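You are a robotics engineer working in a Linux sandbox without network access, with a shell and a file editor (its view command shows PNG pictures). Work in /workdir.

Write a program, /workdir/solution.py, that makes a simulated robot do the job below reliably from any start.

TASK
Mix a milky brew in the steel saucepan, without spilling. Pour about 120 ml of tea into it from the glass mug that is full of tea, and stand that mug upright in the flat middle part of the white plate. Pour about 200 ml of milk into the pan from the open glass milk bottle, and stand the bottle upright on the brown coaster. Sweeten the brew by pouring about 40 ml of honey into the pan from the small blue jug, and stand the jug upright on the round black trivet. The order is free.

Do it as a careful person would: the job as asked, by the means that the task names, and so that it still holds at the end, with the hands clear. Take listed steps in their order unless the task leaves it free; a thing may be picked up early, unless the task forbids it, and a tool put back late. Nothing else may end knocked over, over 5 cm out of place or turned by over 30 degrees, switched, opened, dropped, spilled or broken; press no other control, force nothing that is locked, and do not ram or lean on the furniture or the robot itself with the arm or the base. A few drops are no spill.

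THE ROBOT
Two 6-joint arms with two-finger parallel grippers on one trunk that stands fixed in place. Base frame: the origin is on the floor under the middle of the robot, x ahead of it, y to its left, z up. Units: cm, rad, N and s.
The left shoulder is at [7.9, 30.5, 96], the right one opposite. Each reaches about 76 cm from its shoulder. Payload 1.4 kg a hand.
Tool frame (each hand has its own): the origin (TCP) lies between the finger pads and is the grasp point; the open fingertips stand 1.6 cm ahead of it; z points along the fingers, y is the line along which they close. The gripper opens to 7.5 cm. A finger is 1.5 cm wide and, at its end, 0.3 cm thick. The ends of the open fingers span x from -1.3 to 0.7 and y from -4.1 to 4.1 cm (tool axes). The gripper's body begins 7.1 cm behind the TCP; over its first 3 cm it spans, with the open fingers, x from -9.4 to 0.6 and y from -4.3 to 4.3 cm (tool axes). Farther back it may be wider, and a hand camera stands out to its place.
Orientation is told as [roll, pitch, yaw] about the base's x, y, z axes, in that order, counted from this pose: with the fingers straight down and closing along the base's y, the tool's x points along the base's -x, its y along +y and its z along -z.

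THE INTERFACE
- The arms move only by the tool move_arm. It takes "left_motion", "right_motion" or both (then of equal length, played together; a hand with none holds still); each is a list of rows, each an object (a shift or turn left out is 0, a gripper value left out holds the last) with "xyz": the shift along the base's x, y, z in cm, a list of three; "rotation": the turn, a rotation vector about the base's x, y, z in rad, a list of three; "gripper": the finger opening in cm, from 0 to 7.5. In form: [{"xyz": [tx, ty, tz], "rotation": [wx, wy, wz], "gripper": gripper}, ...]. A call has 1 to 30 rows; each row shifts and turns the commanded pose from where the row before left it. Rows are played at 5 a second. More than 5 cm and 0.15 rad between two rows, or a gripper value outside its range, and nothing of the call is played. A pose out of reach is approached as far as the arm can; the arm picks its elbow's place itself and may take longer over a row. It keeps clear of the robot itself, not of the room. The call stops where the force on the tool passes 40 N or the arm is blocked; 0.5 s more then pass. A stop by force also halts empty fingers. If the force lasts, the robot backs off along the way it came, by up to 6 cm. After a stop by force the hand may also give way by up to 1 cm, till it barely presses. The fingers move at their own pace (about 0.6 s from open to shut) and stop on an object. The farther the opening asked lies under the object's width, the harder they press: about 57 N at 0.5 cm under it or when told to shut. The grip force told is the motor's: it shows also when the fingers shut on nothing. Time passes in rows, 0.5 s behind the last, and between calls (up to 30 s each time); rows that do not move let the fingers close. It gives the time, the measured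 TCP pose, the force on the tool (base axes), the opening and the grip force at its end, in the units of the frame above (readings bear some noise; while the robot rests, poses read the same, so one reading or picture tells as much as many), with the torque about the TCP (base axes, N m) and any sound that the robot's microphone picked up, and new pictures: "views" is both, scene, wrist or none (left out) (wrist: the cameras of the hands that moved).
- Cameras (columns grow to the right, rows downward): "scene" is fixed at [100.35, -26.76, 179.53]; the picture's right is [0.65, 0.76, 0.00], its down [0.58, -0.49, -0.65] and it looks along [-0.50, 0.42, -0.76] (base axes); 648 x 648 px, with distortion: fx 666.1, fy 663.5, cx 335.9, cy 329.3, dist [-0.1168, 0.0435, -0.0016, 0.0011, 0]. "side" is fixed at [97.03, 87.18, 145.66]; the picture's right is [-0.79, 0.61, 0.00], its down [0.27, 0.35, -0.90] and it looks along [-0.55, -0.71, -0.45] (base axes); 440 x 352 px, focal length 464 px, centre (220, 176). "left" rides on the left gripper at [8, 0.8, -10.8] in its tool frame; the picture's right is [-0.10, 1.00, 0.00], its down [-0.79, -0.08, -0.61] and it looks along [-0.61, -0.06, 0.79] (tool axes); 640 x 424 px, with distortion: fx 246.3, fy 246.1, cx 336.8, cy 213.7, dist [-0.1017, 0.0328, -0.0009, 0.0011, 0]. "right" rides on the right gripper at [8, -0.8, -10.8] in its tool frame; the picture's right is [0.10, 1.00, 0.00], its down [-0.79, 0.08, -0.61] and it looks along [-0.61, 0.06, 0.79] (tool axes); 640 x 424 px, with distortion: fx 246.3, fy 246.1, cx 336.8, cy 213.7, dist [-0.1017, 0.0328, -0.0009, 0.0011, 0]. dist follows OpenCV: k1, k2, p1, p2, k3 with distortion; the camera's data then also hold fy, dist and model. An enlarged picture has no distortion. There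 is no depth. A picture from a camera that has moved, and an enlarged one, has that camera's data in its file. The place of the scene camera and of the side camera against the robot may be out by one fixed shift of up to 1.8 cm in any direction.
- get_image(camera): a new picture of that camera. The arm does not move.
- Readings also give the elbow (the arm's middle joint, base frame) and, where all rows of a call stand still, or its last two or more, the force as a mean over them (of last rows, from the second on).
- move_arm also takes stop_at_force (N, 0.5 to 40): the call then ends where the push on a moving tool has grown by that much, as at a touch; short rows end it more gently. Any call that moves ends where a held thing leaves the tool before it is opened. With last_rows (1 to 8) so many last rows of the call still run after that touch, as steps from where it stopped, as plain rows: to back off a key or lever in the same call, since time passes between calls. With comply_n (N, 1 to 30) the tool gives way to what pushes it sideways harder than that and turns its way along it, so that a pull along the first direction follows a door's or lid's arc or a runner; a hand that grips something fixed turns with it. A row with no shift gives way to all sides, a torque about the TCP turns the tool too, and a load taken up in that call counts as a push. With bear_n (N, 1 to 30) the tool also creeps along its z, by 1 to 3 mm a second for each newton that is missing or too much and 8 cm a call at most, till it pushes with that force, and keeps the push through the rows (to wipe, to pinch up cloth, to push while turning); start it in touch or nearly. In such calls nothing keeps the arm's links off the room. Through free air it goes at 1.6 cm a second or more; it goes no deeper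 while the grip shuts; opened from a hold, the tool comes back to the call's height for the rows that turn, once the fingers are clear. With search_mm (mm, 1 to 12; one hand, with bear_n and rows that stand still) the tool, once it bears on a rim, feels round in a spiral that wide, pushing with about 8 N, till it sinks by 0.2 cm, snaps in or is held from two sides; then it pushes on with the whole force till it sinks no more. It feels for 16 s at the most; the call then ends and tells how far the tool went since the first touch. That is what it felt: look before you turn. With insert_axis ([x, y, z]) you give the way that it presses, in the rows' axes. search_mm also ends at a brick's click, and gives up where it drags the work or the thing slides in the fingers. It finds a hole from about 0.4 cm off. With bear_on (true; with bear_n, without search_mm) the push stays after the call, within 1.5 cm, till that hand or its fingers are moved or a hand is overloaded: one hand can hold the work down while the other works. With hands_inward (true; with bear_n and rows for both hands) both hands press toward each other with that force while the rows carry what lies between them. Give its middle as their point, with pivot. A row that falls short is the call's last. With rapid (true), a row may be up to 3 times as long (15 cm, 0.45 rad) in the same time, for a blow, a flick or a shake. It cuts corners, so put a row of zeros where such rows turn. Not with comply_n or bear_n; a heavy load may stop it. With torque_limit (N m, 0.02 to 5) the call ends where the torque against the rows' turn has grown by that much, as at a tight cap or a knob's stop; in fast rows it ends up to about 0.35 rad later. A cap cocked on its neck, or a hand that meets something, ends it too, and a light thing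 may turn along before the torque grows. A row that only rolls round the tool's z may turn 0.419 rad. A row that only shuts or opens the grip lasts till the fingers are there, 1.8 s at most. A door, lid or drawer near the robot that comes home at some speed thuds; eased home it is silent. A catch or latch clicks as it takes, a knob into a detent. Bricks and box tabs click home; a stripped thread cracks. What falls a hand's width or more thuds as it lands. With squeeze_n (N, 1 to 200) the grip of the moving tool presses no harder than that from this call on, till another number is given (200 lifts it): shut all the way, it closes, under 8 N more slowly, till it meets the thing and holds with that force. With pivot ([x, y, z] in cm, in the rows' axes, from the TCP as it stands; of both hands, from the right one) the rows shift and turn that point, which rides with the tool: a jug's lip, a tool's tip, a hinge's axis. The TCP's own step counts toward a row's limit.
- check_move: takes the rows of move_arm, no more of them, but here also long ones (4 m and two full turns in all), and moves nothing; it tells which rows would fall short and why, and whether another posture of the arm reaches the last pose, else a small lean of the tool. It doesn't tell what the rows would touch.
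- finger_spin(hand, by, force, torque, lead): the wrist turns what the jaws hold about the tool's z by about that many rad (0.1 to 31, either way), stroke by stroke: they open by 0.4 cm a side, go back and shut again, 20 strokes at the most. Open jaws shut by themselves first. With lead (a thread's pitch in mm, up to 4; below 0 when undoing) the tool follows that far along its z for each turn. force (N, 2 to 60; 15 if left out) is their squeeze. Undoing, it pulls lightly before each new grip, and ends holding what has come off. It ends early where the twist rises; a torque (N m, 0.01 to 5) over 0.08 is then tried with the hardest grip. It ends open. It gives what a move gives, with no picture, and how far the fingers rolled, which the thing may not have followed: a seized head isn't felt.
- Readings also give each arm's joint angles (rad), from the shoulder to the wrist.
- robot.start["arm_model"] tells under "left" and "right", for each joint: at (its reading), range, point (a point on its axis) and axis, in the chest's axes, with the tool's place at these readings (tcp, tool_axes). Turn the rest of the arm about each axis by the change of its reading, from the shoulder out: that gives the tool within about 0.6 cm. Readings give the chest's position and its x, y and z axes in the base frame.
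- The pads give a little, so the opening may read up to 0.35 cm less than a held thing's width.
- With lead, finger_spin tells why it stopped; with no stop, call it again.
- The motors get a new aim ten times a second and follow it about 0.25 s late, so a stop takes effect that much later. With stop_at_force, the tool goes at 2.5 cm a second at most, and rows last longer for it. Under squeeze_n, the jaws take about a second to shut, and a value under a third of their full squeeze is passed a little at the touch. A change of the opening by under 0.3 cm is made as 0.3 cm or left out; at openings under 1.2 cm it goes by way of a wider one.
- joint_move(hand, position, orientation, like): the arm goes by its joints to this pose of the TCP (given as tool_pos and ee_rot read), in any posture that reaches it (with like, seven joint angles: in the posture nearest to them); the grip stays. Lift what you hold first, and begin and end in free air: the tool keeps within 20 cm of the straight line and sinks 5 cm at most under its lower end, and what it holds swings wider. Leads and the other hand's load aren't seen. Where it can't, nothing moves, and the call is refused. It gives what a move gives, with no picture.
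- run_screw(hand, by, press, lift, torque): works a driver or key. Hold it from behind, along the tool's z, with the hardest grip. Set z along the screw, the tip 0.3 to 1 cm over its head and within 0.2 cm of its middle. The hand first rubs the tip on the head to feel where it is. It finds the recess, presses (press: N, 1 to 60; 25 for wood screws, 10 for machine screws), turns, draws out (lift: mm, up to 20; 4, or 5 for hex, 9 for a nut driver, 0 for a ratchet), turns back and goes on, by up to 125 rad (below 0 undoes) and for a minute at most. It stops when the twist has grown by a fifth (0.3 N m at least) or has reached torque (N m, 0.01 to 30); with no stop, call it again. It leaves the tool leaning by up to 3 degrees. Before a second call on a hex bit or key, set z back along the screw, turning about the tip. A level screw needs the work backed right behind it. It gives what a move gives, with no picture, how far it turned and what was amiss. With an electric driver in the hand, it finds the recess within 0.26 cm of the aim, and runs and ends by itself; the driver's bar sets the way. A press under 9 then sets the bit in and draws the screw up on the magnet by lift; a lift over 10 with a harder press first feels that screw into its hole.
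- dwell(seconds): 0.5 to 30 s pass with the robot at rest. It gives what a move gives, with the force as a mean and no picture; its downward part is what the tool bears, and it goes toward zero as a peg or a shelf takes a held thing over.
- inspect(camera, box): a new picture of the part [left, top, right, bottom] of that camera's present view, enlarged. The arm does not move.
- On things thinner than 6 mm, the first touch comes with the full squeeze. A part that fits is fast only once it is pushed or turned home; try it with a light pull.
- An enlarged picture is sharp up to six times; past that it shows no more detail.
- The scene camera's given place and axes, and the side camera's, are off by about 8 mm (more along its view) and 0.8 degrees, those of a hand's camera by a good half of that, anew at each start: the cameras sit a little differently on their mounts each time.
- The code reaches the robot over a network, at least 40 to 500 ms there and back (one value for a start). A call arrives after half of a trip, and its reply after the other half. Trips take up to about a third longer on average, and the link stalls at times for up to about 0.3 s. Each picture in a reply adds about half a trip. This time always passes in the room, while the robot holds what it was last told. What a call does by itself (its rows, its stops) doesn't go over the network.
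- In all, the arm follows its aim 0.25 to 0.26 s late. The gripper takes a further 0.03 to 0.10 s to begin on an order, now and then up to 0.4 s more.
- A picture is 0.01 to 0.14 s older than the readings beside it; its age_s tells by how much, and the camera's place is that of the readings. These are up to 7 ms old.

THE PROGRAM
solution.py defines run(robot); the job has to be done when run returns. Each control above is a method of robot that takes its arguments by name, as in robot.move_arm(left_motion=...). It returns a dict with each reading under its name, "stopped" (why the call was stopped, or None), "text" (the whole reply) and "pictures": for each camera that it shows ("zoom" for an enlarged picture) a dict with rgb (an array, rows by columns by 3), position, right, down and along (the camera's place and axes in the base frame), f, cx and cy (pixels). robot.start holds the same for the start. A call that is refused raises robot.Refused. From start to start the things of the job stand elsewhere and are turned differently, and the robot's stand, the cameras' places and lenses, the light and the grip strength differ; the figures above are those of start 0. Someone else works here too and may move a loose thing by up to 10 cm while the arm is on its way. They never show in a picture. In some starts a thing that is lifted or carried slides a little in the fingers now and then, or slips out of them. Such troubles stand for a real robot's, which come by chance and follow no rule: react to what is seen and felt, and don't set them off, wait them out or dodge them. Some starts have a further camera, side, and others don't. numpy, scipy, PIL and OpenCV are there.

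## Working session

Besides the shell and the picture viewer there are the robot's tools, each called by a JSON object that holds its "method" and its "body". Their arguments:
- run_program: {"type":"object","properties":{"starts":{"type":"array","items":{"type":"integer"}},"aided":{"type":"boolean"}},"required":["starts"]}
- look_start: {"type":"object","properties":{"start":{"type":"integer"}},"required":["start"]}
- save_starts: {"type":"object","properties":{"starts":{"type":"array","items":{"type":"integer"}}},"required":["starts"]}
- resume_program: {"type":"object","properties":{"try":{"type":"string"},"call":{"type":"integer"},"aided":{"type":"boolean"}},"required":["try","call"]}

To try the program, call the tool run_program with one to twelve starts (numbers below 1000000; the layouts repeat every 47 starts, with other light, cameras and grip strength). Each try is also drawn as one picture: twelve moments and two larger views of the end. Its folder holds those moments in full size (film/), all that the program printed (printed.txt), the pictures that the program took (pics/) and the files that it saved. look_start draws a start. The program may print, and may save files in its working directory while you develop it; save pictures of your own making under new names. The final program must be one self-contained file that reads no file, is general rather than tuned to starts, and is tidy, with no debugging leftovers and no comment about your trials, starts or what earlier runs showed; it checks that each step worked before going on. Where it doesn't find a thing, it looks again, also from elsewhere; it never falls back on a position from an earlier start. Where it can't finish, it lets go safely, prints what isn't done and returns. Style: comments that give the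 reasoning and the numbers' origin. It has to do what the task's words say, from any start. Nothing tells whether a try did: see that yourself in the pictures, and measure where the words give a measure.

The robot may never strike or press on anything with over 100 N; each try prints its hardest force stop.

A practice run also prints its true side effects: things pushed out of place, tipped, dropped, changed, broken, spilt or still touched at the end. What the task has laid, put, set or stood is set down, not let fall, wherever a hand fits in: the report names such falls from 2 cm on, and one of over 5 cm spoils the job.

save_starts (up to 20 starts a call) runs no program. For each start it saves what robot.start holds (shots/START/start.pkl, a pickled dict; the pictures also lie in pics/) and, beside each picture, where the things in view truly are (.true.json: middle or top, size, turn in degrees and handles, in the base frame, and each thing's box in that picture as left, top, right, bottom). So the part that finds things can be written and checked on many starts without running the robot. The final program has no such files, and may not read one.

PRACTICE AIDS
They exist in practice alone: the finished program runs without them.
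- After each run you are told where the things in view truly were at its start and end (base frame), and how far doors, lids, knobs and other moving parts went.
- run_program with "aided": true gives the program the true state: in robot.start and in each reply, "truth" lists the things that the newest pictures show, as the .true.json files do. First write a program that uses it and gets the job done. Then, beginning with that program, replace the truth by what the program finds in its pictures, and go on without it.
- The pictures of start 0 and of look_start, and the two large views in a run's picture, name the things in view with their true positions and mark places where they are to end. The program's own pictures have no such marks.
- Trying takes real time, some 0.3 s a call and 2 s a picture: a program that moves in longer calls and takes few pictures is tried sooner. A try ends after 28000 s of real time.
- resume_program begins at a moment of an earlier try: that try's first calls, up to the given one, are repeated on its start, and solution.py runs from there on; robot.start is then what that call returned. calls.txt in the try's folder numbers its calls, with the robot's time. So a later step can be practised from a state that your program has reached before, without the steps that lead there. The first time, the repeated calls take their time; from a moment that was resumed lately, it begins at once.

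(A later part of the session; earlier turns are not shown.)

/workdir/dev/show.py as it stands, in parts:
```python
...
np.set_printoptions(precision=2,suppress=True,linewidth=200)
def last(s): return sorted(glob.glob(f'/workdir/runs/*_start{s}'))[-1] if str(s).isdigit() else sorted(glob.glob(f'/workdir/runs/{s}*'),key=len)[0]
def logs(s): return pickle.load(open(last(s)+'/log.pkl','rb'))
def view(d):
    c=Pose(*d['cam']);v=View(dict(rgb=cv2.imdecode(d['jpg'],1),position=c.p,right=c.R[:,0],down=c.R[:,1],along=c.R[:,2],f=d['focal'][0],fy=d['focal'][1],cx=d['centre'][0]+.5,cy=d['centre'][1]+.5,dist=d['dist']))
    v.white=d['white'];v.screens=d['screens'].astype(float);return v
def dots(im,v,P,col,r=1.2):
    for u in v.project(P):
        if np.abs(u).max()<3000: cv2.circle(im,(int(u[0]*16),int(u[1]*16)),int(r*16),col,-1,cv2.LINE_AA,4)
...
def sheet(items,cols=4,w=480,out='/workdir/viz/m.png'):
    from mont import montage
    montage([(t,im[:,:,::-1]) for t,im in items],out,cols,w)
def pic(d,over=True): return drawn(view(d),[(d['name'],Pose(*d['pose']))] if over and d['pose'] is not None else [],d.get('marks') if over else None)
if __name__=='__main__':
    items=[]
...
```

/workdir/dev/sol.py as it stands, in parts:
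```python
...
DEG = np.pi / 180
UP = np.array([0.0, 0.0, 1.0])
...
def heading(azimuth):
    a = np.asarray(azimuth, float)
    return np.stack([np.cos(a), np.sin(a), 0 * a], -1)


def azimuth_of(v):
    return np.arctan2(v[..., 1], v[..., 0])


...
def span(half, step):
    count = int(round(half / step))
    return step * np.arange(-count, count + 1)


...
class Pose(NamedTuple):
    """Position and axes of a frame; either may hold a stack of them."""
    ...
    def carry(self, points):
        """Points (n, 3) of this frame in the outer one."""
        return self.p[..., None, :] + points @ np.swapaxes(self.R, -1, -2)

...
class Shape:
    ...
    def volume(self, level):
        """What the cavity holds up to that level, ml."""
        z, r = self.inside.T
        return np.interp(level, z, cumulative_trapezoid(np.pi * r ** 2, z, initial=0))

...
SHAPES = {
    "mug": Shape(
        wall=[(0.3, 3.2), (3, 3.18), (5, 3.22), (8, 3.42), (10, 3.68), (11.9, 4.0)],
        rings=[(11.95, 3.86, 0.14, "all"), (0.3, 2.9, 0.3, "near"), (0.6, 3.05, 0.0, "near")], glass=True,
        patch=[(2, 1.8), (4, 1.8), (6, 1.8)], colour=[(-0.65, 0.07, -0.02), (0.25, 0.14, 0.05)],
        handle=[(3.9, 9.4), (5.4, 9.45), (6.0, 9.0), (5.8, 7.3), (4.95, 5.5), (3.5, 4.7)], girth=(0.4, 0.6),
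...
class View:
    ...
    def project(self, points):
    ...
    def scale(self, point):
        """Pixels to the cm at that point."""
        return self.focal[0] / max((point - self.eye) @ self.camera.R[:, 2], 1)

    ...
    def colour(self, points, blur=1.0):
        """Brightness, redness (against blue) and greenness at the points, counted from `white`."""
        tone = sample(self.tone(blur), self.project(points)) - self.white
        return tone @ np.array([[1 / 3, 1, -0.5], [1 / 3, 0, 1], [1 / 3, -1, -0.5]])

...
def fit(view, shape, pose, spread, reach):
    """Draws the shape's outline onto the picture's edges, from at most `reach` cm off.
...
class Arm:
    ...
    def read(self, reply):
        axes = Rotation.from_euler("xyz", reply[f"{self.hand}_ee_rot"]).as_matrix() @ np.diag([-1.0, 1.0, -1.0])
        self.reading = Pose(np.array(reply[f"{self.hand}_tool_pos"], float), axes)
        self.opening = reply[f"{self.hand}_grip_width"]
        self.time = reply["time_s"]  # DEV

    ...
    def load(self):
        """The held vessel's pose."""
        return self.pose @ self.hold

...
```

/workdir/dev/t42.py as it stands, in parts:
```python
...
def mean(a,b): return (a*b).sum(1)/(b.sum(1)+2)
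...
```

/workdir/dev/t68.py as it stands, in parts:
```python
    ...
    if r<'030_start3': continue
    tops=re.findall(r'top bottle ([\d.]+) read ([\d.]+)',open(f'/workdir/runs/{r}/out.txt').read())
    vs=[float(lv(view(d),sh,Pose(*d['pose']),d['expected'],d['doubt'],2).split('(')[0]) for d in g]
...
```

View /workdir/viz/m.png

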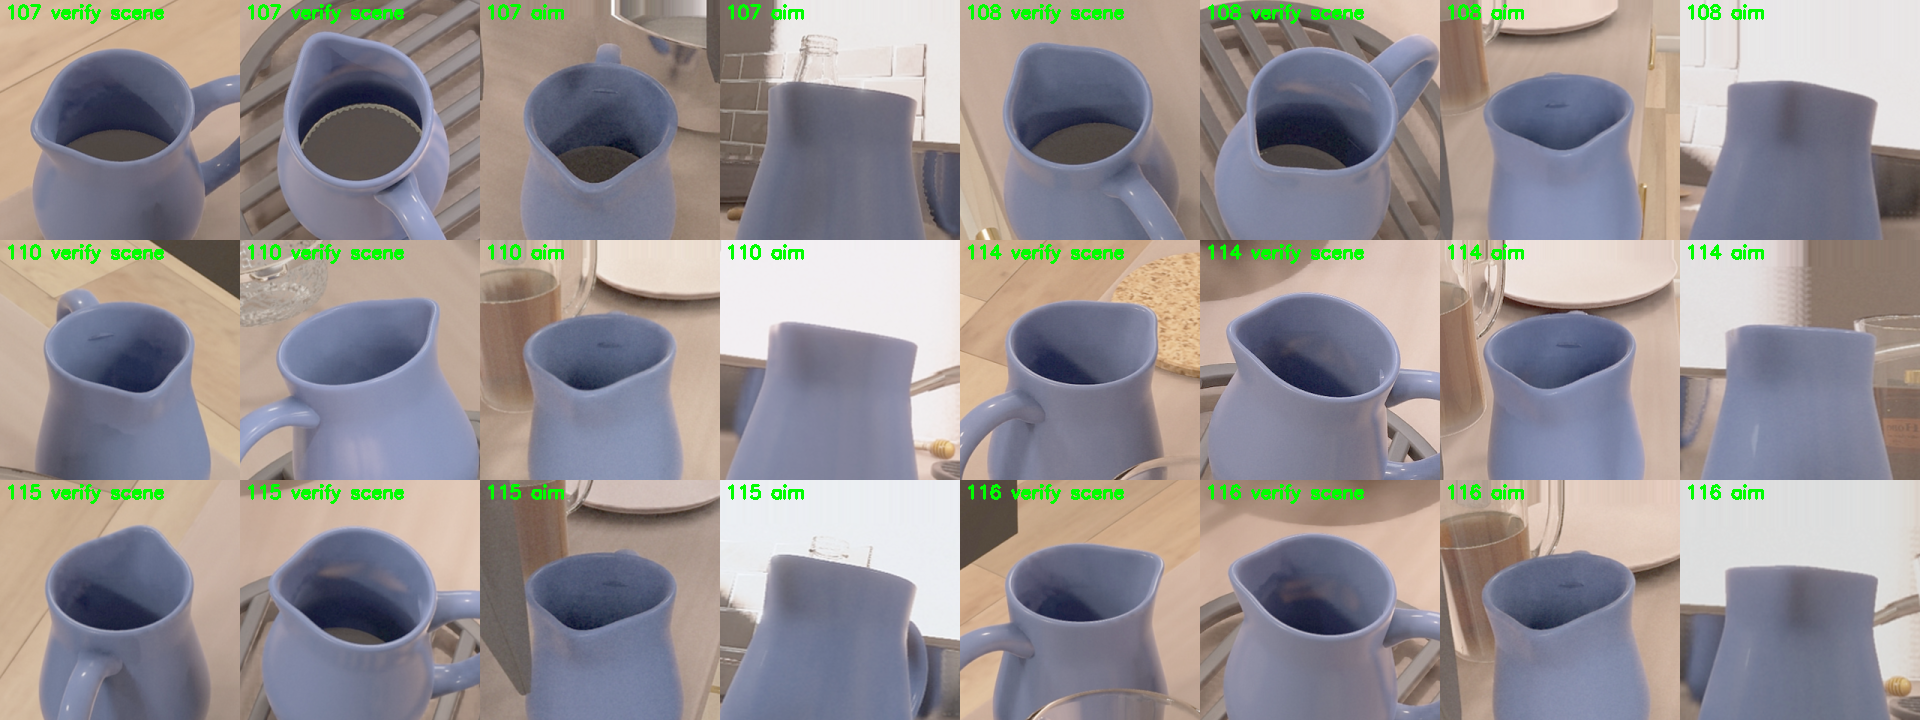

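```bash
cd /workdir/dev; export OMP_NUM_THREADS=1 OPENBLAS_NUM_THREADS=1; cat > t76.py <<'EOF'
from show import *
J=SHAPES['jug']
def level(v,p):
    p,s=fit(v,J,p,[.3]*3+[.005,.005,.05],.25)
    e=(v.eye-p.p)@p.R;zs=np.arange(1.0,6,.02);az=azimuth_of(e)+np.pi+span(50*DEG,4*DEG)
    r=np.interp(zs,*J.inside.T);P=heading(az)*r[:,None,None]+zs[:,None,None]*UP
    ok=np.ones(P.shape[:2],bool)
    for z,rr in((8,2.6),(10,2.7)):
        Q=P+(e-P)*((z-P[...,2:])/(e[2]-P[...,2:]));ok&=np.hypot(Q[...,0],Q[...,1])<rr-.12
    W=p.carry(P);st=(v.colour(W-.15*UP,1.5)-v.colour(W+.15*UP,1.5))[...,1]
    sc=(st*ok).sum(1)/(ok.sum(1)+4);b=sc.argmax()
    return (zs[b],float(J.volume(zs[b])),sc[b],W[b][ok[b]]) if sc[b]>.12 and ok[b].sum()>6 else None
if __name__=='__main__':
  items=[]
  for run in sorted(glob.glob('/workdir/runs/'+sys.argv[1]+'_start*')):
    try: L,V=pickle.load(open(run+'/log.pkl','rb'))
    except Exception: continue
    txt=open(run+'/out.txt').read()
    calls=[d['call'] for d in V if d['tag']=='hold' and d['name']=='jug' and d['pose'][1][2,2]<.5]
    if not calls: continue
    res=[[],[]]
    for d in V:
        if d['tag']=='verify scene' and d['name']=='jug' and d['sure']>.7:
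            v=view(d);r=level(v,Pose(*d['pose']))
            if r: res[d['call']>calls[0]].append((round(r[1]),r[3],v,d))
    if res[0] or res[1]: print(run[-12:],[r[0] for r in res[0]],[r[0] for r in res[1]],'poured',round(np.mean([r[0] for r in res[0]])-np.mean([r[0] for r in res[1]])) if res[0] and res[1] else '')
    if res[0] and res[1]:
        for vol,W,v,d in(res[0][0],res[1][-1]):
            p=Pose(*d['pose']);im=(255*(v.rgb[:,:,::-1]/255.)**.55).astype(np.uint8).copy();dots(im,v,W[::3],(0,0,255),1.5)
            c=v.project(p.carry(np.array([[0,0,9.0]])))[0];r=int(4.5*v.scale(p.p+[0,0,9]))
            items.append((f"{run[-8:]} {vol}",cv2.getRectSubPix(im,(2*r,2*r),tuple(map(float,c)))))
  sheet(items[:32],8,240)
EOF
python3 t76.py "03[234]"
```

```text
/032_start30 [107, 106, 107] [38, 42] poured 67
/032_start31 [104, 104, 105] [37] poured 67
/032_start36 [107, 107] [38] poured 69
/032_start39 [109, 109, 109] [] poured 
/032_start43 [109] [42] poured 67
/032_start45 [107, 106, 110] [24] poured 84
/032_start51 [101, 101, 112] [45] poured 60
/032_start52 [101, 104, 106] [] poured 
033_start100 [110, 107] [47] poured 62
033_start101 [102, 110] [37] poured 69
033_start102 [105] [41] poured 64
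033_start103 [111, 110, 109] [46, 44] poured 65
033_start104 [109, 109, 109, 107] [] poured 
033_start105 [110, 109, 110] [43] poured 67
033_start129 [102, 109, 102] [44] poured 60
/033_start94 [107, 107] [44] poured 63
/033_start95 [109, 111] [38] poured 72
/033_start96 [109, 110, 109, 110, 104] [] poured 
/033_start97 [108] [49] poured 59
034_start107 [105, 107] [39] poured 67
034_start108 [111] [35] poured 76
034_start109 [96, 99, 102, 106] [] poured 
034_start111 [112, 111] [47] poured 64
034_start113 [] [40] poured 
034_start115 [] [42] poured 
034_start176 [106, 107, 102] [33] poured 72
```

View /workdir/viz/m.png

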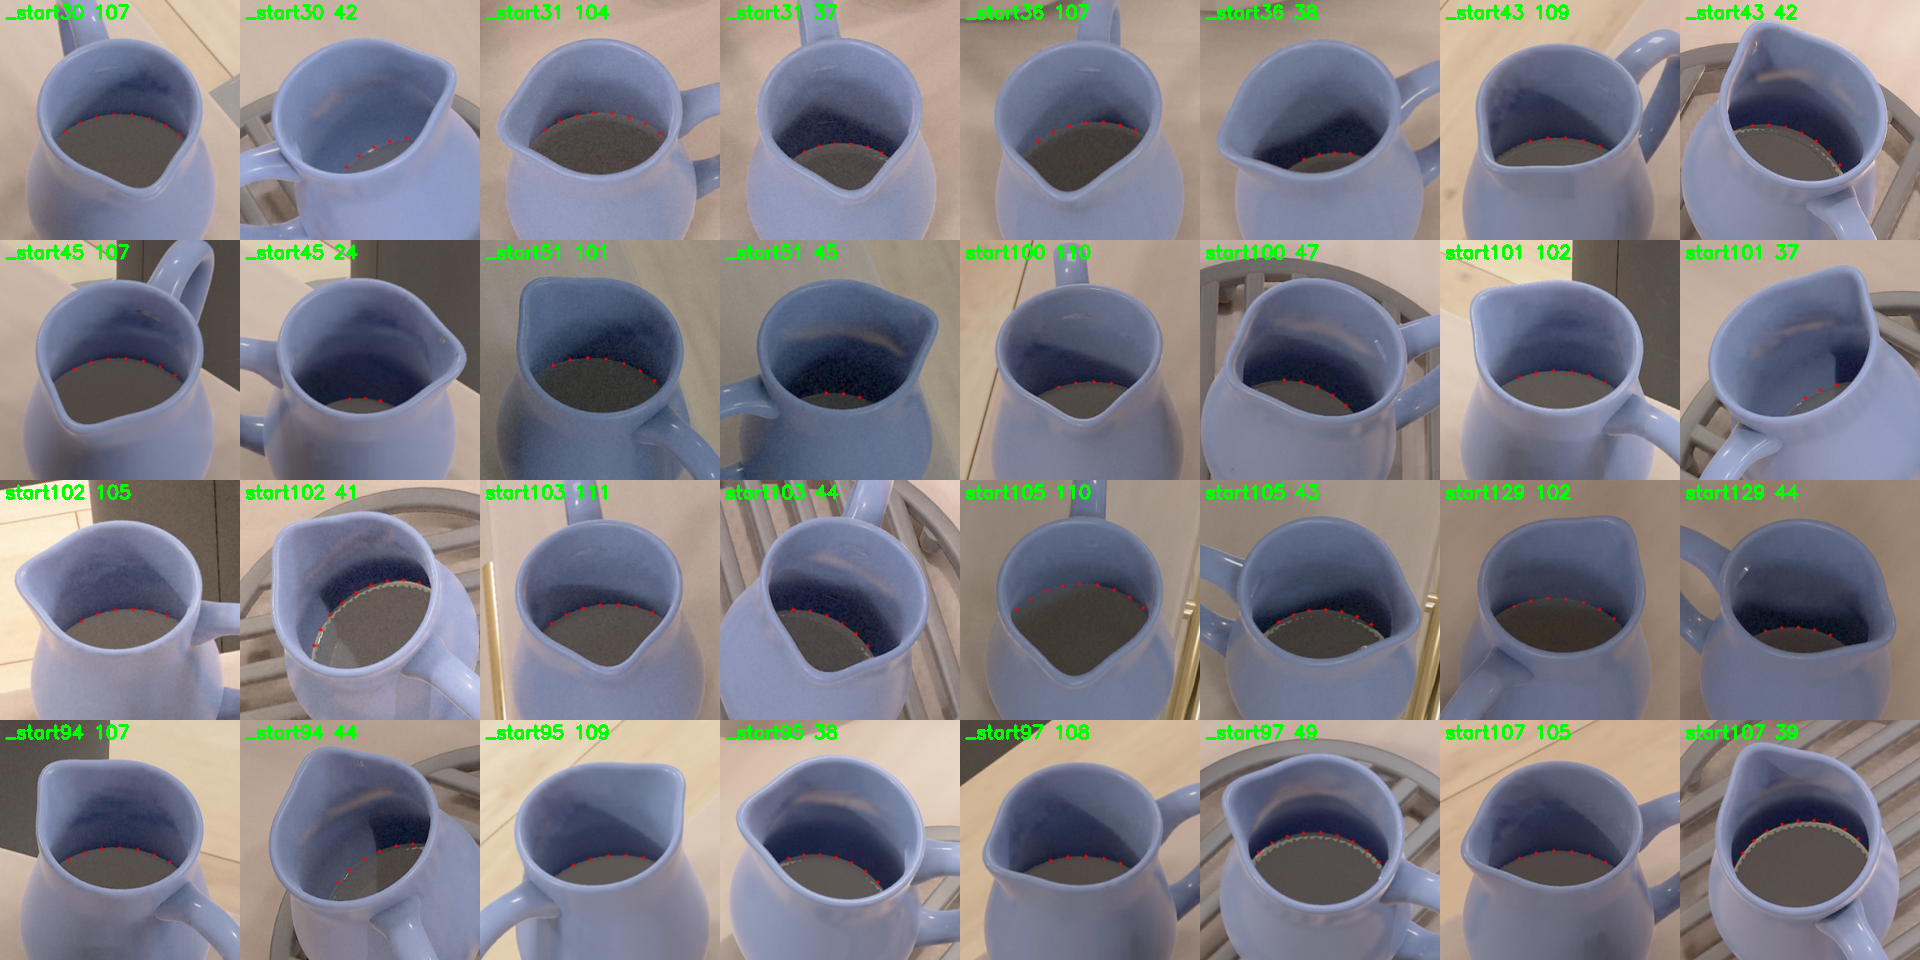

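```bash
cd /workdir; ls; ls dev | head -150; wc -l src/*.py
```

```text
__pycache__
dev
pics
runs
shots
solution.py
src
start0
viz
build.sh
common.py
common3.py
ctx.sh
ed.py
gapstat.py
ht.py
key.py
keys.py
lib0.py
mk.sh
mkcal.py
mont.py
moves.py
o1.txt
o2.txt
old_f_robot.py
old_g_cook.py
p1.py
p10.py
p11.py
p12.py
p13.py
p13x.py
p2.py
p3.py
p4.py
p5.py
p6.py
p7.py
p8.py
p9.py
q.py
rect.py
show.py
sl.py
sol.py
sol_old.py
spy.py
src_027
src_028
src_029
src_030
src_031
src_033
t1.py
t10.py
t11.py
t12.py
t13.py
t14.py
t15.py
t16.py
t2.py
t20.py
t21.py
t22.py
t23.py
t24.py
t25.py
t26.py
t27.py
t28.py
t29.py
t3.py
t30.py
t31.py
t32.py
t33.py
t34.py
t35.py
t36.py
t37.py
t38.py
t39.py
t4.py
t40.py
t41.py
t42.py
t43.py
t44.py
t45.py
t46.py
t47.py
t48.py
t49.py
t5.py
t50.py
t51.py
t52.py
t53.py
t54.py
t55.py
t56.py
t57.py
t58.py
t59.py
t6.py
t60.py
t61.py
t62.py
t63.py
t64.py
t65.py
t66.py
t67.py
t68.py
t7.py
t70.py
t71.py
t72.py
t73.py
t74.py
t75.py
t76.py
t8.py
t9.py
th.py
th2.py
truthmap.py
vis0.py
z.py
zg.py
zj.py
zz.py
   108 src/a_head.py
   146 src/b_arm.py
   268 src/c_shapes.py
   425 src/d_vision.py
    81 src/d_x.py
   352 src/e_plan.py
   359 src/f_robot.py
   494 src/g_cook.py
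  2233 total
```

```bash
cd /workdir; cat src/g_cook.py
```

```text
# ---------------------------------------------------------------- the job

CLOSE_SURE = 0.4  # SURE for a hand's camera at close range, where glass shows few edges
ERRANDS = 16      # in all; seven do when nothing goes wrong
TROUBLES = 12     # after so many it gives up
LOOKOUTS = (-8 * DEG, -24 * DEG, 10 * DEG)  # swings of the arm, one after the other if a thing isn't found


class Cook:
    def __init__(self, robot):
        self.arms = {hand: Arm(robot, hand) for hand in SIDE}
        self.eyes = Eyes(robot, self.arms)
        self.things = self.eyes.things
        self.first_places = {}
        self.full, self.left = {}, {}  # what each vessel held before its pour, and holds now, ml
        self.honey_top = None          # the tilt that pours the right amount of honey
        self.poured = set()
        self.failures = []  # grasps that went wrong
        self.errand = None
        self.origin = self.stand = None  # where its vessel was taken, and where it is taken or put now
        self.setbacks = 0                # since it was taken
        self.loose = 0.0                 # the opening at which it has slid too far

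    # ------------------------------------------------------------ getting about

    def fold(self, arm):
        """Takes the arm from its first pose to behind the worktop's edge. The fingers may stand
        close to the things, so they first go straight back at their own height."""
        out = hanging(arm.hand, SIDE[arm.hand] * azimuth_of(arm.pose.p - shoulder(arm.hand))).p
        arm.go(chain(Pose(np.r_[out[:2], arm.pose.p[2]], arm.pose.R), Pose(out, arm.pose.R)))
        arm.go(sweep(arm.hand, arm.aim, hanging(arm.hand, PARKED)))

    def travel(self, arm, end, watch=True):
        """Goes to that pose, and checks after each leg that no one has moved anything."""
        if self.is_parked(arm):
            arm.go(sweep(arm.hand, arm.aim, lookout(arm.hand)))
        mover = arm.mover()
        legs, safe = mover.route(arm.aim, end, self.things, max(0.6 - 0.25 * self.setbacks, 0.1))
        print("travel", mover.dev, len(legs))  # DEV
        if watch and not safe:
            raise Trouble(f"the {arm.hand} arm finds no clear way")
        for leg in legs:
            opening = arm.opening
            arm.go(leg, 2.4 if arm.vessel is None else 1.6)
            if watch and arm.vessel and abs(arm.opening - opening) > 0.25:
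                raise Trouble(f"the {arm.vessel} has slid in the fingers")
            moved = watch and self.eyes.refresh()
            if moved:
                raise Trouble(f"not where it was: {', '.join(moved)}")

    @staticmethod
    def is_parked(arm):
        return np.linalg.norm(arm.aim.p - hanging(arm.hand, PARKED).p) < 8

    def park(self, arm):
        if not self.is_parked(arm):
            self.travel(arm, lookout(arm.hand), watch=False)
            arm.go(sweep(arm.hand, arm.aim, hanging(arm.hand, PARKED)))

    def survey(self):
        """Completes the map, and brings it and all cameras into line with the arms' readings."""
        eyes = self.eyes
        for swing in LOOKOUTS:
            anywhere = swing != LOOKOUTS[0]
            eyes.search_missing("scene", anywhere)
            for arm in self.arms.values():
                arm.go(sweep(arm.hand, arm.aim, lookout(arm.hand, swing)))
            shifts = [shift for shift in map(eyes.calibrate_hand, self.arms.values()) if shift is not None]
            if shifts:
                eyes.shift_map(-np.mean(shifts, 0) * [1, 1, 0])
            eyes.calibrate_side()
            for camera in eyes.fixed + list(SIDE):
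                eyes.search_missing(camera, anywhere)
            for name in self.things:
                if not SHAPES[name].flat and name not in eyes.settled:
                    eyes.face(name, ["scene", *SIDE])
            for arm in self.arms.values():
                self.park(arm)
            if not eyes.missing():
                break
        self.first_places = {**self.things, **self.first_places}

    # ------------------------------------------------------------ taking

    def aim_at(self, arm, name):
        """Finds the vessel from where the hand will come at it. It stands upright where the map has
        it, so what the hand's camera sees otherwise is the error of the arm's reading."""
        shape, pose, tilt = SHAPES[name], self.things[name], 0.05
        if shape.glass:  # its faint outline tells the lean poorly; the room behind it mostly does better
            twist, tilt = plumb(self.eyes.wide(arm.hand)), 0.03
            print("plumb", None if twist is None else turn_vector(twist) / DEG)  # DEV
            if twist is not None:
                arm.mend(twist, np.zeros(3))
                tilt = 0.005
        view = self.eyes.close(arm.hand, name, pose, 2.5)
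        found, sure = locate(view, shape, pose, 2.5, 0.005 if shape.labels else tilt)
        if shape.labels:
            found, sure = by_labels(view, shape, faced(view, shape, found), 2.0, 15 * DEG, tilt)
        keep("aim", view, name, found, sure=sure)  # DEV
        print("aim", found.p - pose.p, found.R[:2, 2] / DEG, wrap(azimuth_of(found.R[:, 0]) - azimuth_of(pose.R[:, 0])) / DEG, round(sure, 2))  # DEV
        if sure < CLOSE_SURE:
            raise Trouble(f"the {arm.hand} hand doesn't see the {name} before it")
        twist = turn(np.cross(found.R[:, 2], UP))
        arm.mend(twist, pose.p - arm.pose.p - twist @ (found.p - arm.pose.p))
        if name != "mug":  # whose clear handle shows better from above
            self.things[name] = upright(pose.p, azimuth_of(found.R[:, 0]))
            if shape.spout and np.linalg.norm(turn_vector(self.things[name].R @ pose.R.T)) > 8 * DEG:
                raise Trouble(f"the {name} is turned otherwise than it seemed")

    def home_in(self, arm, name):
        """The same from nearer by, for the shift alone."""
        shape, pose = SHAPES[name], self.things[name]
        view = self.eyes.close(arm.hand, name, pose, 0.8)
        if shape.labels:
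            found, sure = by_labels(view, shape, pose, 0.8, 6 * DEG, 0.005)
        else:
            found, sure = follow(view, shape, pose, grid(*[span(0.6, 0.1)] * 3), [0.3] * 3 + [0.01, 0.01, 0.05])
        keep("home", view, name, found, sure=sure)  # DEV
        print("home", found.p - pose.p, found.R[:2, 2] / DEG, round(sure, 2))  # DEV
        if sure < CLOSE_SURE:
            raise Trouble(f"the {arm.hand} hand has lost sight of the {name}")
        arm.mend(np.eye(3), middle_of(shape, pose) - middle_of(shape, found))

    def take(self, grasp):
        arm, name, shape = self.arms[grasp.hand], grasp.vessel, SHAPES[grasp.vessel]
        self.eyes.settled.discard(name)
        stand = best_stand(grasp, self.things[name], self.things, [JOBS[name].mat])
        self.stand, self.origin, self.setbacks = stand, stand.pose, 0
        goal = grasp.mover().tool_for(stand.pose)
        above = goal.shifted(stand.rise * UP)
        away = slides(above, stand.way).at(0).p - above.p
        self.travel(arm, above.shifted(away))
        arm.settle(0.4)
        self.aim_at(arm, name)
        stops = [(above.shifted(share * away), 0.2) for share in (0.8, 0.4, 0.0)]
        stops += [(goal.shifted(share * stand.rise * UP), 0.12) for share in (0.8, 0.4, 0.0) if stand.rise]
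        for stop, within in stops:
            arm.go(stop, 1.0, keep_trim=True)
            arm.settle(within)
            self.home_in(arm, name)
        arm.go(goal, 1.0, keep_trim=True)
        arm.settle()
        self.shut_on(arm, grasp)
        arm.weight = JOBS[name].weight(self.left.get(name))
        arm.go(arm.aim, 0.8)
        arm.go(slides(arm.aim, stand.lift).at(slice(None, None, -1)), 0.8)
        self.see_hold(arm)

    def shut_on(self, arm, grasp):
        """Shuts the fingers. Their opening tells whether they hold the vessel where they should."""
        name, shape = grasp.vessel, SHAPES[grasp.vessel]
        arm.grip(0)
        print("shut", name, arm.opening)  # DEV
        low, high, forward, up = grasp.grip.amiss or (0, 0, 0, 0)
        if low < arm.opening < high:
            arm.grip(OPEN)
            arm.go(arm.aim.shifted(forward * heading(azimuth_of(arm.aim.R[:, 2])) + up * UP), 0.5, keep_trim=True)
            arm.settle(0.1, 2)
            arm.grip(0)
            print("shut again", name, arm.opening)  # DEV
        self.loose = min(grasp.grip.loose, arm.opening - 0.1)
        if abs(arm.opening - grasp.grip.width) > 0.7:
            raise Trouble(f"the fingers shut to {arm.opening} cm on the {name}")
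        hold = arm.pose.inverse() @ self.things.pop(name)
        axis = hold.p + grasp.grip.height * hold.R[:, 2]
        arm.vessel, arm.hold = name, hold.shifted(-axis * [0, 1, 0])  # the pads have centred it
        arm.centre = arm.hold.carry(shape.centre[None])[0]
        self.hold0 = arm.hold  # DEV
        self.see_hold(arm)

    def see_hold(self, arm):
        """Takes note of how the vessel has slid in the fingers. Gives the picture."""
        name, shape, view = arm.vessel, SHAPES[arm.vessel], self.eyes.wide(arm.hand, arm.vessel)
        arm.hold = self.errand.grasp.grip.mended(arm.hold, arm.opening)
        hold = self.hold0  # DEV
        if shape.labels:
            found, sure = by_labels(view, shape, arm.load(), 1.5, 10 * DEG, 0.025)
            arm.hold = arm.pose.inverse() @ found if sure > CLOSE_SURE else arm.hold
            print("hold", name, arm.hold.p - hold.p, turn_vector(arm.hold.R @ hold.R.T) / DEG, round(sure, 2), arm.opening)  # DEV
        elif shape.glass:
            arm.hold = arm.hold.shifted(-slid_down(view, shape, arm.load()) * arm.hold.R[:, 2])
            print("hold", name, round((hold.p - arm.hold.p) @ hold.R[:, 2], 2), np.round(slid_down.dev, 2), arm.opening)  # DEV
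        else:
            arm.hold = swung(view, shape, arm.pose, arm.hold)
            print("hold", name, arm.hold.p - hold.p, turn_vector(arm.hold.R @ hold.R.T) / DEG, np.round(swung.dev, 2), arm.opening)  # DEV
        arm.centre = arm.hold.carry(shape.centre[None])[0]
        keep("hold", view, name, arm.load(), w=arm.opening, tool=tuple(arm.pose), t=arm.time)  # DEV
        return view

    def sight_load(self, arm):
        """Mends the arm's reading under its load. The room behind a glass vessel tells the hand's lean.
        Each fixed camera tells the vessel's place across its line of sight, to 0.4 cm; the reading
        itself is good to 2 cm, and to 0.6 cm in height."""
        name, shape, aim = arm.vessel, SHAPES[arm.vessel], arm.aim
        view = self.see_hold(arm)
        twist = plumb(self.eyes.screened(view, None)) if shape.glass else None
        print("plumb held", None if twist is None else turn_vector(twist) / DEG)  # DEV
        if twist is not None:
            arm.mend(twist, np.zeros(3))
        load = arm.load()
        middle, weights, pull = middle_of(shape, load), np.diag(np.array([2.0, 2.0, 0.6]) ** -2), np.zeros(3)
        for camera in self.eyes.fixed:
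            if shown(self.eyes.expected(camera, name), shape, load) > 0.4:
                view = self.eyes.close(camera, name, load, 3)
                found, sure = pinpoint(view, shape, load, 2.0, 0.04)
                keep("load " + camera, view, arm.vessel, found, sure=sure, load=tuple(load))  # DEV
                print("load", camera, middle_of(shape, found) - middle, found.R[:2, 2] / DEG, load.R[:2, 2] / DEG, round(sure, 2))  # DEV
                if sure > SURE - 0.1:
                    sight = unit(middle - view.eye)
                    across = (np.eye(3) - np.outer(sight, sight)) / 0.4 ** 2
                    weights, pull = weights + across, pull + across @ (middle_of(shape, found) - middle)
        print("load shift", np.linalg.solve(weights, pull))  # DEV
        arm.mend(np.eye(3), np.linalg.solve(weights, pull))
        arm.go(aim, 0.8, keep_trim=True)

    # ------------------------------------------------------------ pouring

    def pour(self, arm):
        name = arm.vessel
        self.see_hold(arm)
        grasp = self.errand.grasp._replace(hold=arm.hold)
        pour = plan_pour(grasp, self.things)
        print("pour", name, round(pour.worth, 2))  # DEV
        if pour.worth < -1 or grasp.blind() > 0.75:
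            self.take_back()
            raise Trouble(f"held like this, the {name} can't be tilted over the pan with its level in view")
        self.check_hold(arm, pour)
        self.travel(arm, arm.mover().tool_for(pour.vessel_at(pour.tilts[0])))
        arm.settle(0.4)
        self.sight_load(arm)
        try:
            (self.pour_by_level if SHAPES[name].glass else self.pour_honey)(arm, pour)
        except Trouble:
            if arm.vessel:
                self.lean(arm, pour, np.arccos(min(arm.load().R[2, 2], 1)), pour.tilts[0])
            raise
        self.poured.add(name)

    def check_hold(self, arm, pour):
        """Makes sure that the pour can go on with the vessel as it now sits in the fingers."""
        if arm.opening < self.loose or self.errand.grasp._replace(hold=arm.hold).slid() > 2.2:
            self.take_back()
            raise Trouble(f"the {arm.vessel} has slid too far in the fingers, and is to be taken anew")
        mover = arm.mover()
        if mover.clearance(mover.tool_for(pour.vessel_at(pour.tilts)), self.things) < min(pour.worth, 0) - 1.5:
            raise Trouble(f"the {arm.vessel} has swung in the fingers, and needs another way of pouring")

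    def take_back(self):
        """Changes the errand: the vessel is to go back to where it came from."""
        self.errand = self.errand._replace(pours=False, rest_at=self.origin)

    def lean(self, arm, pour, start, end):
        """Tilts the vessel at leisure, within the range in which nothing runs out."""
        arm.go(arm.mover().tool_for(pour.vessel_at(np.linspace(start, end, 9))), 1.8)
        arm.settle(0.4, 3)

    def tip(self, arm, pour, tilts, volume):
        """Tilts the vessel to each of `tilts`, one a row, while it empties down to `volume`."""
        path = arm.mover().tool_for(pour.vessel_at(np.asarray(tilts)))
        weights = np.linspace(arm.weight, JOBS[arm.vessel].weight(volume), len(tilts))
        arm.aim, arm.weight = path.at(-1), weights[-1]
        arm.step_through(arm.commands_for(path, weights))

    def gauge(self, arm, expected, doubt):
        """What the upright vessel holds, ml, given what it should hold and how doubtful that is."""
        arm.wait(1.0)
        view = self.see_hold(arm)
        volume = liquid_volume(view, SHAPES[arm.vessel], arm.load(), expected, doubt)
        keep("gauge", view, arm.vessel, arm.load(), expected=expected, doubt=doubt, volume=volume)  # DEV
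        print("gauge", arm.vessel, round(expected), volume and round(volume), np.round(liquid_volume.dev, 2))  # DEV
        return volume

    def pour_by_level(self, arm, pour):
        """Pours in portions. The vessel's shape tells the tilt that leaves a given amount in it, but
        the hand's true tilt is some degrees off, and a degree is 7 ml of tea or 16 ml of milk. So a
        little over half is poured first, and the level after it tells how far off the tilt is."""
        name, shape, job = arm.vessel, SHAPES[arm.vessel], JOBS[arm.vessel]
        tilts = np.arange(110, 30, -0.5) * DEG
        stays = shape.retained(tilts)
        ready, rate, usual = {"mug": (42, 1.5, 1.5), "bottle": (70, 0.8, 4.0)}[name] * np.array(DEG)
        held, bias = self.left.get(name, job.usual), usual
        self.left[name] = self.gauge(arm, held, 0.25 * job.millilitres if name in self.full else 0.05 * job.usual) or held
        goal = self.full.setdefault(name, self.left[name]) - job.millilitres
        for _ in range(4):
            held = self.left[name]
            if held - goal < 0.08 * job.millilitres:
                break
            expected = held - 0.6 * job.millilitres if held - goal > 0.8 * job.millilitres else goal
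            top = np.interp(expected, stays, tilts) + bias
            self.check_hold(arm, pour)
            self.lean(arm, pour, pour.tilts[0], ready)
            self.left[name] = expected
            # A brisk tilt makes a stream that leaves the lip instead of running down the wall.
            self.tip(arm, pour, np.r_[np.linspace(ready, top - 10 * rate, 4)[1:], top - rate * np.arange(10)[::-1], top, top], expected)
            print("top", name, round(top / DEG, 1), "read", round(np.arccos(arm.load().R[2, 2]) / DEG, 1))  # DEV
            self.tip(arm, pour, top - np.array([4, 11, 18, 25, 30, 33]) * DEG, expected)
            self.lean(arm, pour, top - 33 * DEG, pour.tilts[0])
            self.left[name] = self.gauge(arm, expected, 0.25 * job.millilitres) or expected
            arm.weight = job.weight(self.left[name])
            bias = top - np.interp(self.left[name], stays, tilts) + 2 * DEG * (held - self.left[name] < 5)
            bias = np.clip(bias, usual - 6 * DEG, usual + 6 * DEG)  # the hand is no farther off than that
        say(name, round(self.full[name]), "->", round(self.full[name] - self.left[name]), "bias", round(bias / DEG, 1), end="; ")  # DEV

    def tilt_till_honey_shows(self, arm, pour):
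        """Tilts the jug in steps of 2 degrees. Gives the tilt at which honey first filled 0.3 square cm
        of the spout, and the tilt reached. The first two pictures tell what shows without honey."""
        tilts, areas = np.arange(53, 74, 2) * DEG, []
        self.lean(arm, pour, pour.tilts[0], tilts[0] - 2 * DEG)
        for tilt in tilts:
            self.tip(arm, pour, [tilt] * 3, JOBS["jug"].usual)
            areas.append(amber_area(self.see_hold(arm), arm.load()))
            print("amber", round(tilt / DEG), round(np.arccos(arm.load().R[2, 2]) / DEG, 1), round(areas[-1], 2))  # DEV
            enough = max(areas[:2]) + 0.3
            if areas[-1] > enough:
                return np.interp(enough, areas[-2:], [tilt - 2 * DEG, tilt]), tilt
        return tilts[-1], tilts[-1]

    def pour_honey(self, arm, pour):
        """The jug hides its level, so it is tilted until honey shows in its spout. The first 2 degrees
        beyond that bring the honey over the lip, and each further one pours 2.5 ml."""
        name, job = arm.vessel, JOBS[arm.vessel]
        self.check_hold(arm, pour)
        if self.honey_top is None:
            onset, start = self.tilt_till_honey_shows(arm, pour)
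            self.honey_top = onset + (2 + job.millilitres / 2.5) * DEG
        else:
            start = job.dry * DEG
            self.lean(arm, pour, pour.tilts[0], start)
        top, self.left[name] = self.honey_top, job.usual - job.millilitres
        self.tip(arm, pour, np.linspace(start, top, 10)[1:], job.usual - job.millilitres / 2)
        for _ in range(2):
            arm.wait(1.5)
            self.see_hold(arm)
            self.tip(arm, pour, [top] * 3, self.left[name])
        print("top jug", round(top / DEG, 1), "read", round(np.arccos(arm.load().R[2, 2]) / DEG, 1))  # DEV
        say("jug top", round(top / DEG, 1), end="; ")  # DEV
        self.tip(arm, pour, top - np.arange(1, 7) * 4 * DEG, self.left[name])
        arm.wait(2.0)  # the last thread of honey breaks off
        self.lean(arm, pour, top - 24 * DEG, pour.tilts[0])

    # ------------------------------------------------------------ putting down

    def put(self, arm):
        name, job, rest_at = arm.vessel, JOBS[arm.vessel], self.errand.rest_at
        self.see_hold(arm)
        grasp = self.errand.grasp._replace(hold=arm.hold)
        self.stand = stand = plan_on_mat(grasp, self.things) if rest_at is None else best_stand(grasp, rest_at, self.things)
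        print("put", name, stand.pose.p, round(stand.worth, 2))  # DEV
        self.travel(arm, slides(grasp.mover().tool_for(stand.pose), stand.lift).at(0))
        arm.settle(0.4)
        self.sight_load(arm)
        goal = arm.mover().tool_for(stand.pose)
        arm.go(chain(slides(goal, stand.lift).at(slice(1, -1)), goal.shifted(0.8 * UP)), 0.8)
        arm.settle(0.25)
        # The hand stops making up for the weight as it sinks, so whatever is below takes it over.
        path, weights = line(arm.aim, goal.shifted(-0.7 * UP), 10), np.linspace(1.3, 0, 10).clip(0, 1) * arm.weight
        arm.aim, arm.weight = path.at(-1), 0.0
        arm.step_through(arm.commands_for(path, weights))
        load = arm.load()
        print("down", load.p - stand.pose.p, load.R[:2, 2] / DEG, round(arm.borne(), 1))  # DEV
        # A vessel that has slid down in the fingers touches early, and one that has slid up late.
        if not -1.5 < load.p[2] - stand.pose.p[2] < 2.0 + 0.5 * self.setbacks:
            arm.weight = job.weight(self.left.get(name))
            raise Trouble(f"the {name} came down {load.p[2] - stand.pose.p[2]:.1f} cm off the height of its place")
        arm.go(arm.pose, 0.5)
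        self.things[name] = upright(np.r_[load.p[:2], stand.pose.p[2]], azimuth_of(load.R[:, 0]))
        arm.vessel = None
        self.withdraw(arm)
        self.eyes.confirm(name)
        if self.on_mat(name):
            self.eyes.settled.add(name)

    def withdraw(self, arm):
        """Opens the hand, draws it off the way that was planned for this grip, and parks the arm."""
        arm.weight = 0.0
        arm.grip(OPEN)
        above = arm.aim.shifted(self.stand.rise * UP)
        arm.go(slides(above, self.stand.way).at(slice(None, None, -1)), 1.0)
        self.park(arm)

    # ------------------------------------------------------------ the course of the job

    def on_mat(self, name):
        job = JOBS[name]
        return (name in self.things and job.mat in self.things
                and np.hypot(*(self.things[name].p - self.things[job.mat].p)[:2]) < job.leeway + 2.0)

    def unfinished(self):
        return [name for name in JOBS if name not in self.poured or not self.on_mat(name)]

    def preference(self, grasp):
        """What counts for a grasp besides room: that it hasn't failed."""
        return -0.3 * sum(other.hand == grasp.hand and np.allclose(other.hold.R, grasp.hold.R) for other in self.failures)

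    def plan(self, name, things):
        # The strip of worktop that the jug first stands in is bare, and so are the vessels' first places.
        spots = [pose.p * [1, 1, 0] + COUNTER * UP for name, pose in self.first_places.items() if name in JOBS]
        strip = self.first_places.get("jug", things[name]).p + grid([0], span(24, 6), [0])
        return plan_errand(name, things, name not in self.poured, np.vstack([strip, *spots]), self.preference)

    def choose(self):
        """The next errand: in the order of JOBS, unless the first vessel is hemmed in, and would be
        less so with another one on its mat already."""
        names = [name for name in self.unfinished() if not {name, "pan", JOBS[name].mat} & set(self.eyes.missing())]
        options = []
        for name in names:
            errand = self.plan(name, self.things)
            worth = errand.tightest()
            if options:
                later = {**self.things, name: plan_on_mat(errand.grasp, self.things).pose}
                worth = min(worth, self.plan(names[0], later).tightest()) - 0.2
            print("errand", name, round(errand.worth, 2), round(worth, 2), errand.grasp.hand, errand.grasp.grip.height, errand.pours, errand.rest_at and errand.rest_at.p)  # DEV
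            options.append((worth, errand))
            if worth > 0.5:
                break
        feasible = [option for option in options if option[1].tightest() > -0.9]
        return max(feasible, key=lambda option: option[0])[1] if feasible else None

    def holder(self):
        return next((arm for arm in self.arms.values() if arm.vessel), None)

    def recover(self):
        """After trouble, a vessel that is still held stays so, but after the third setback, or if
        something isn't found again, it is to go back. Empty hands draw off, and the map is made anew."""
        if self.holder():
            self.setbacks += 1
            for camera in self.eyes.fixed:
                self.eyes.search_missing(camera)
            if self.setbacks > 2 or self.eyes.missed:
                self.take_back()
            return
        name = None
        if self.errand:
            arm, name = self.arms[self.errand.grasp.hand], self.errand.grasp.vessel
            if arm.lost:  # it is looked for below where it was
                load, arm.lost = arm.lost[1], None
                self.things[name] = upright(np.r_[load.p[:2], self.eyes.height_at(name, load.p)], azimuth_of(load.R[:, 0]))
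            self.failures.append(self.errand.grasp)
            if arm.opening < OPEN - 0.3 or (name in self.things and np.hypot(*(self.things[name].p - arm.pose.p)[:2]) < 6):
                self.withdraw(arm)
        for arm in self.arms.values():
            if self.eyes.missing() and not self.is_parked(arm):
                arm.go(arm.aim.shifted(max(lookout(arm.hand).p[2] - arm.aim.p[2], 0) * UP))  # above whatever is lost
            self.park(arm)
        if name in self.things:
            self.eyes.confirm(name)
        self.eyes.refresh()
        self.survey()

    def run_errand(self):
        """Carries on with the vessel in hand, or takes the next. Tells whether there was one."""
        arm = self.holder()
        if arm is None:
            self.eyes.refresh()
            if self.eyes.missing():
                self.survey()
            self.errand = self.choose()
            if self.errand is None:
                return False
            arm = self.arms[self.errand.grasp.hand]
            self.take(self.errand.grasp)
        if self.errand.pours and arm.vessel not in self.poured:
            self.pour(arm)
        self.put(arm)
        return True

    def begin(self):
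        for arm in self.arms.values():
            self.fold(arm)
        self.survey()

    def work(self):
        prepare, errands, troubles = self.begin, 0, 0
        while (errands < ERRANDS and troubles < TROUBLES) or (self.holder() and troubles < TROUBLES + 4):
            if troubles >= TROUBLES:
                self.take_back()
            try:
                if prepare:
                    prepare()
                prepare = None
                if not self.run_errand():
                    break
                errands += 1
            except Trouble as trouble:
                say("Trouble:", trouble)  # DEV
                prepare, troubles = self.recover, troubles + 1
        for name in self.unfinished():
            say("Not done:", name)  # DEV


def run(robot):
    Cook(robot).work()
```

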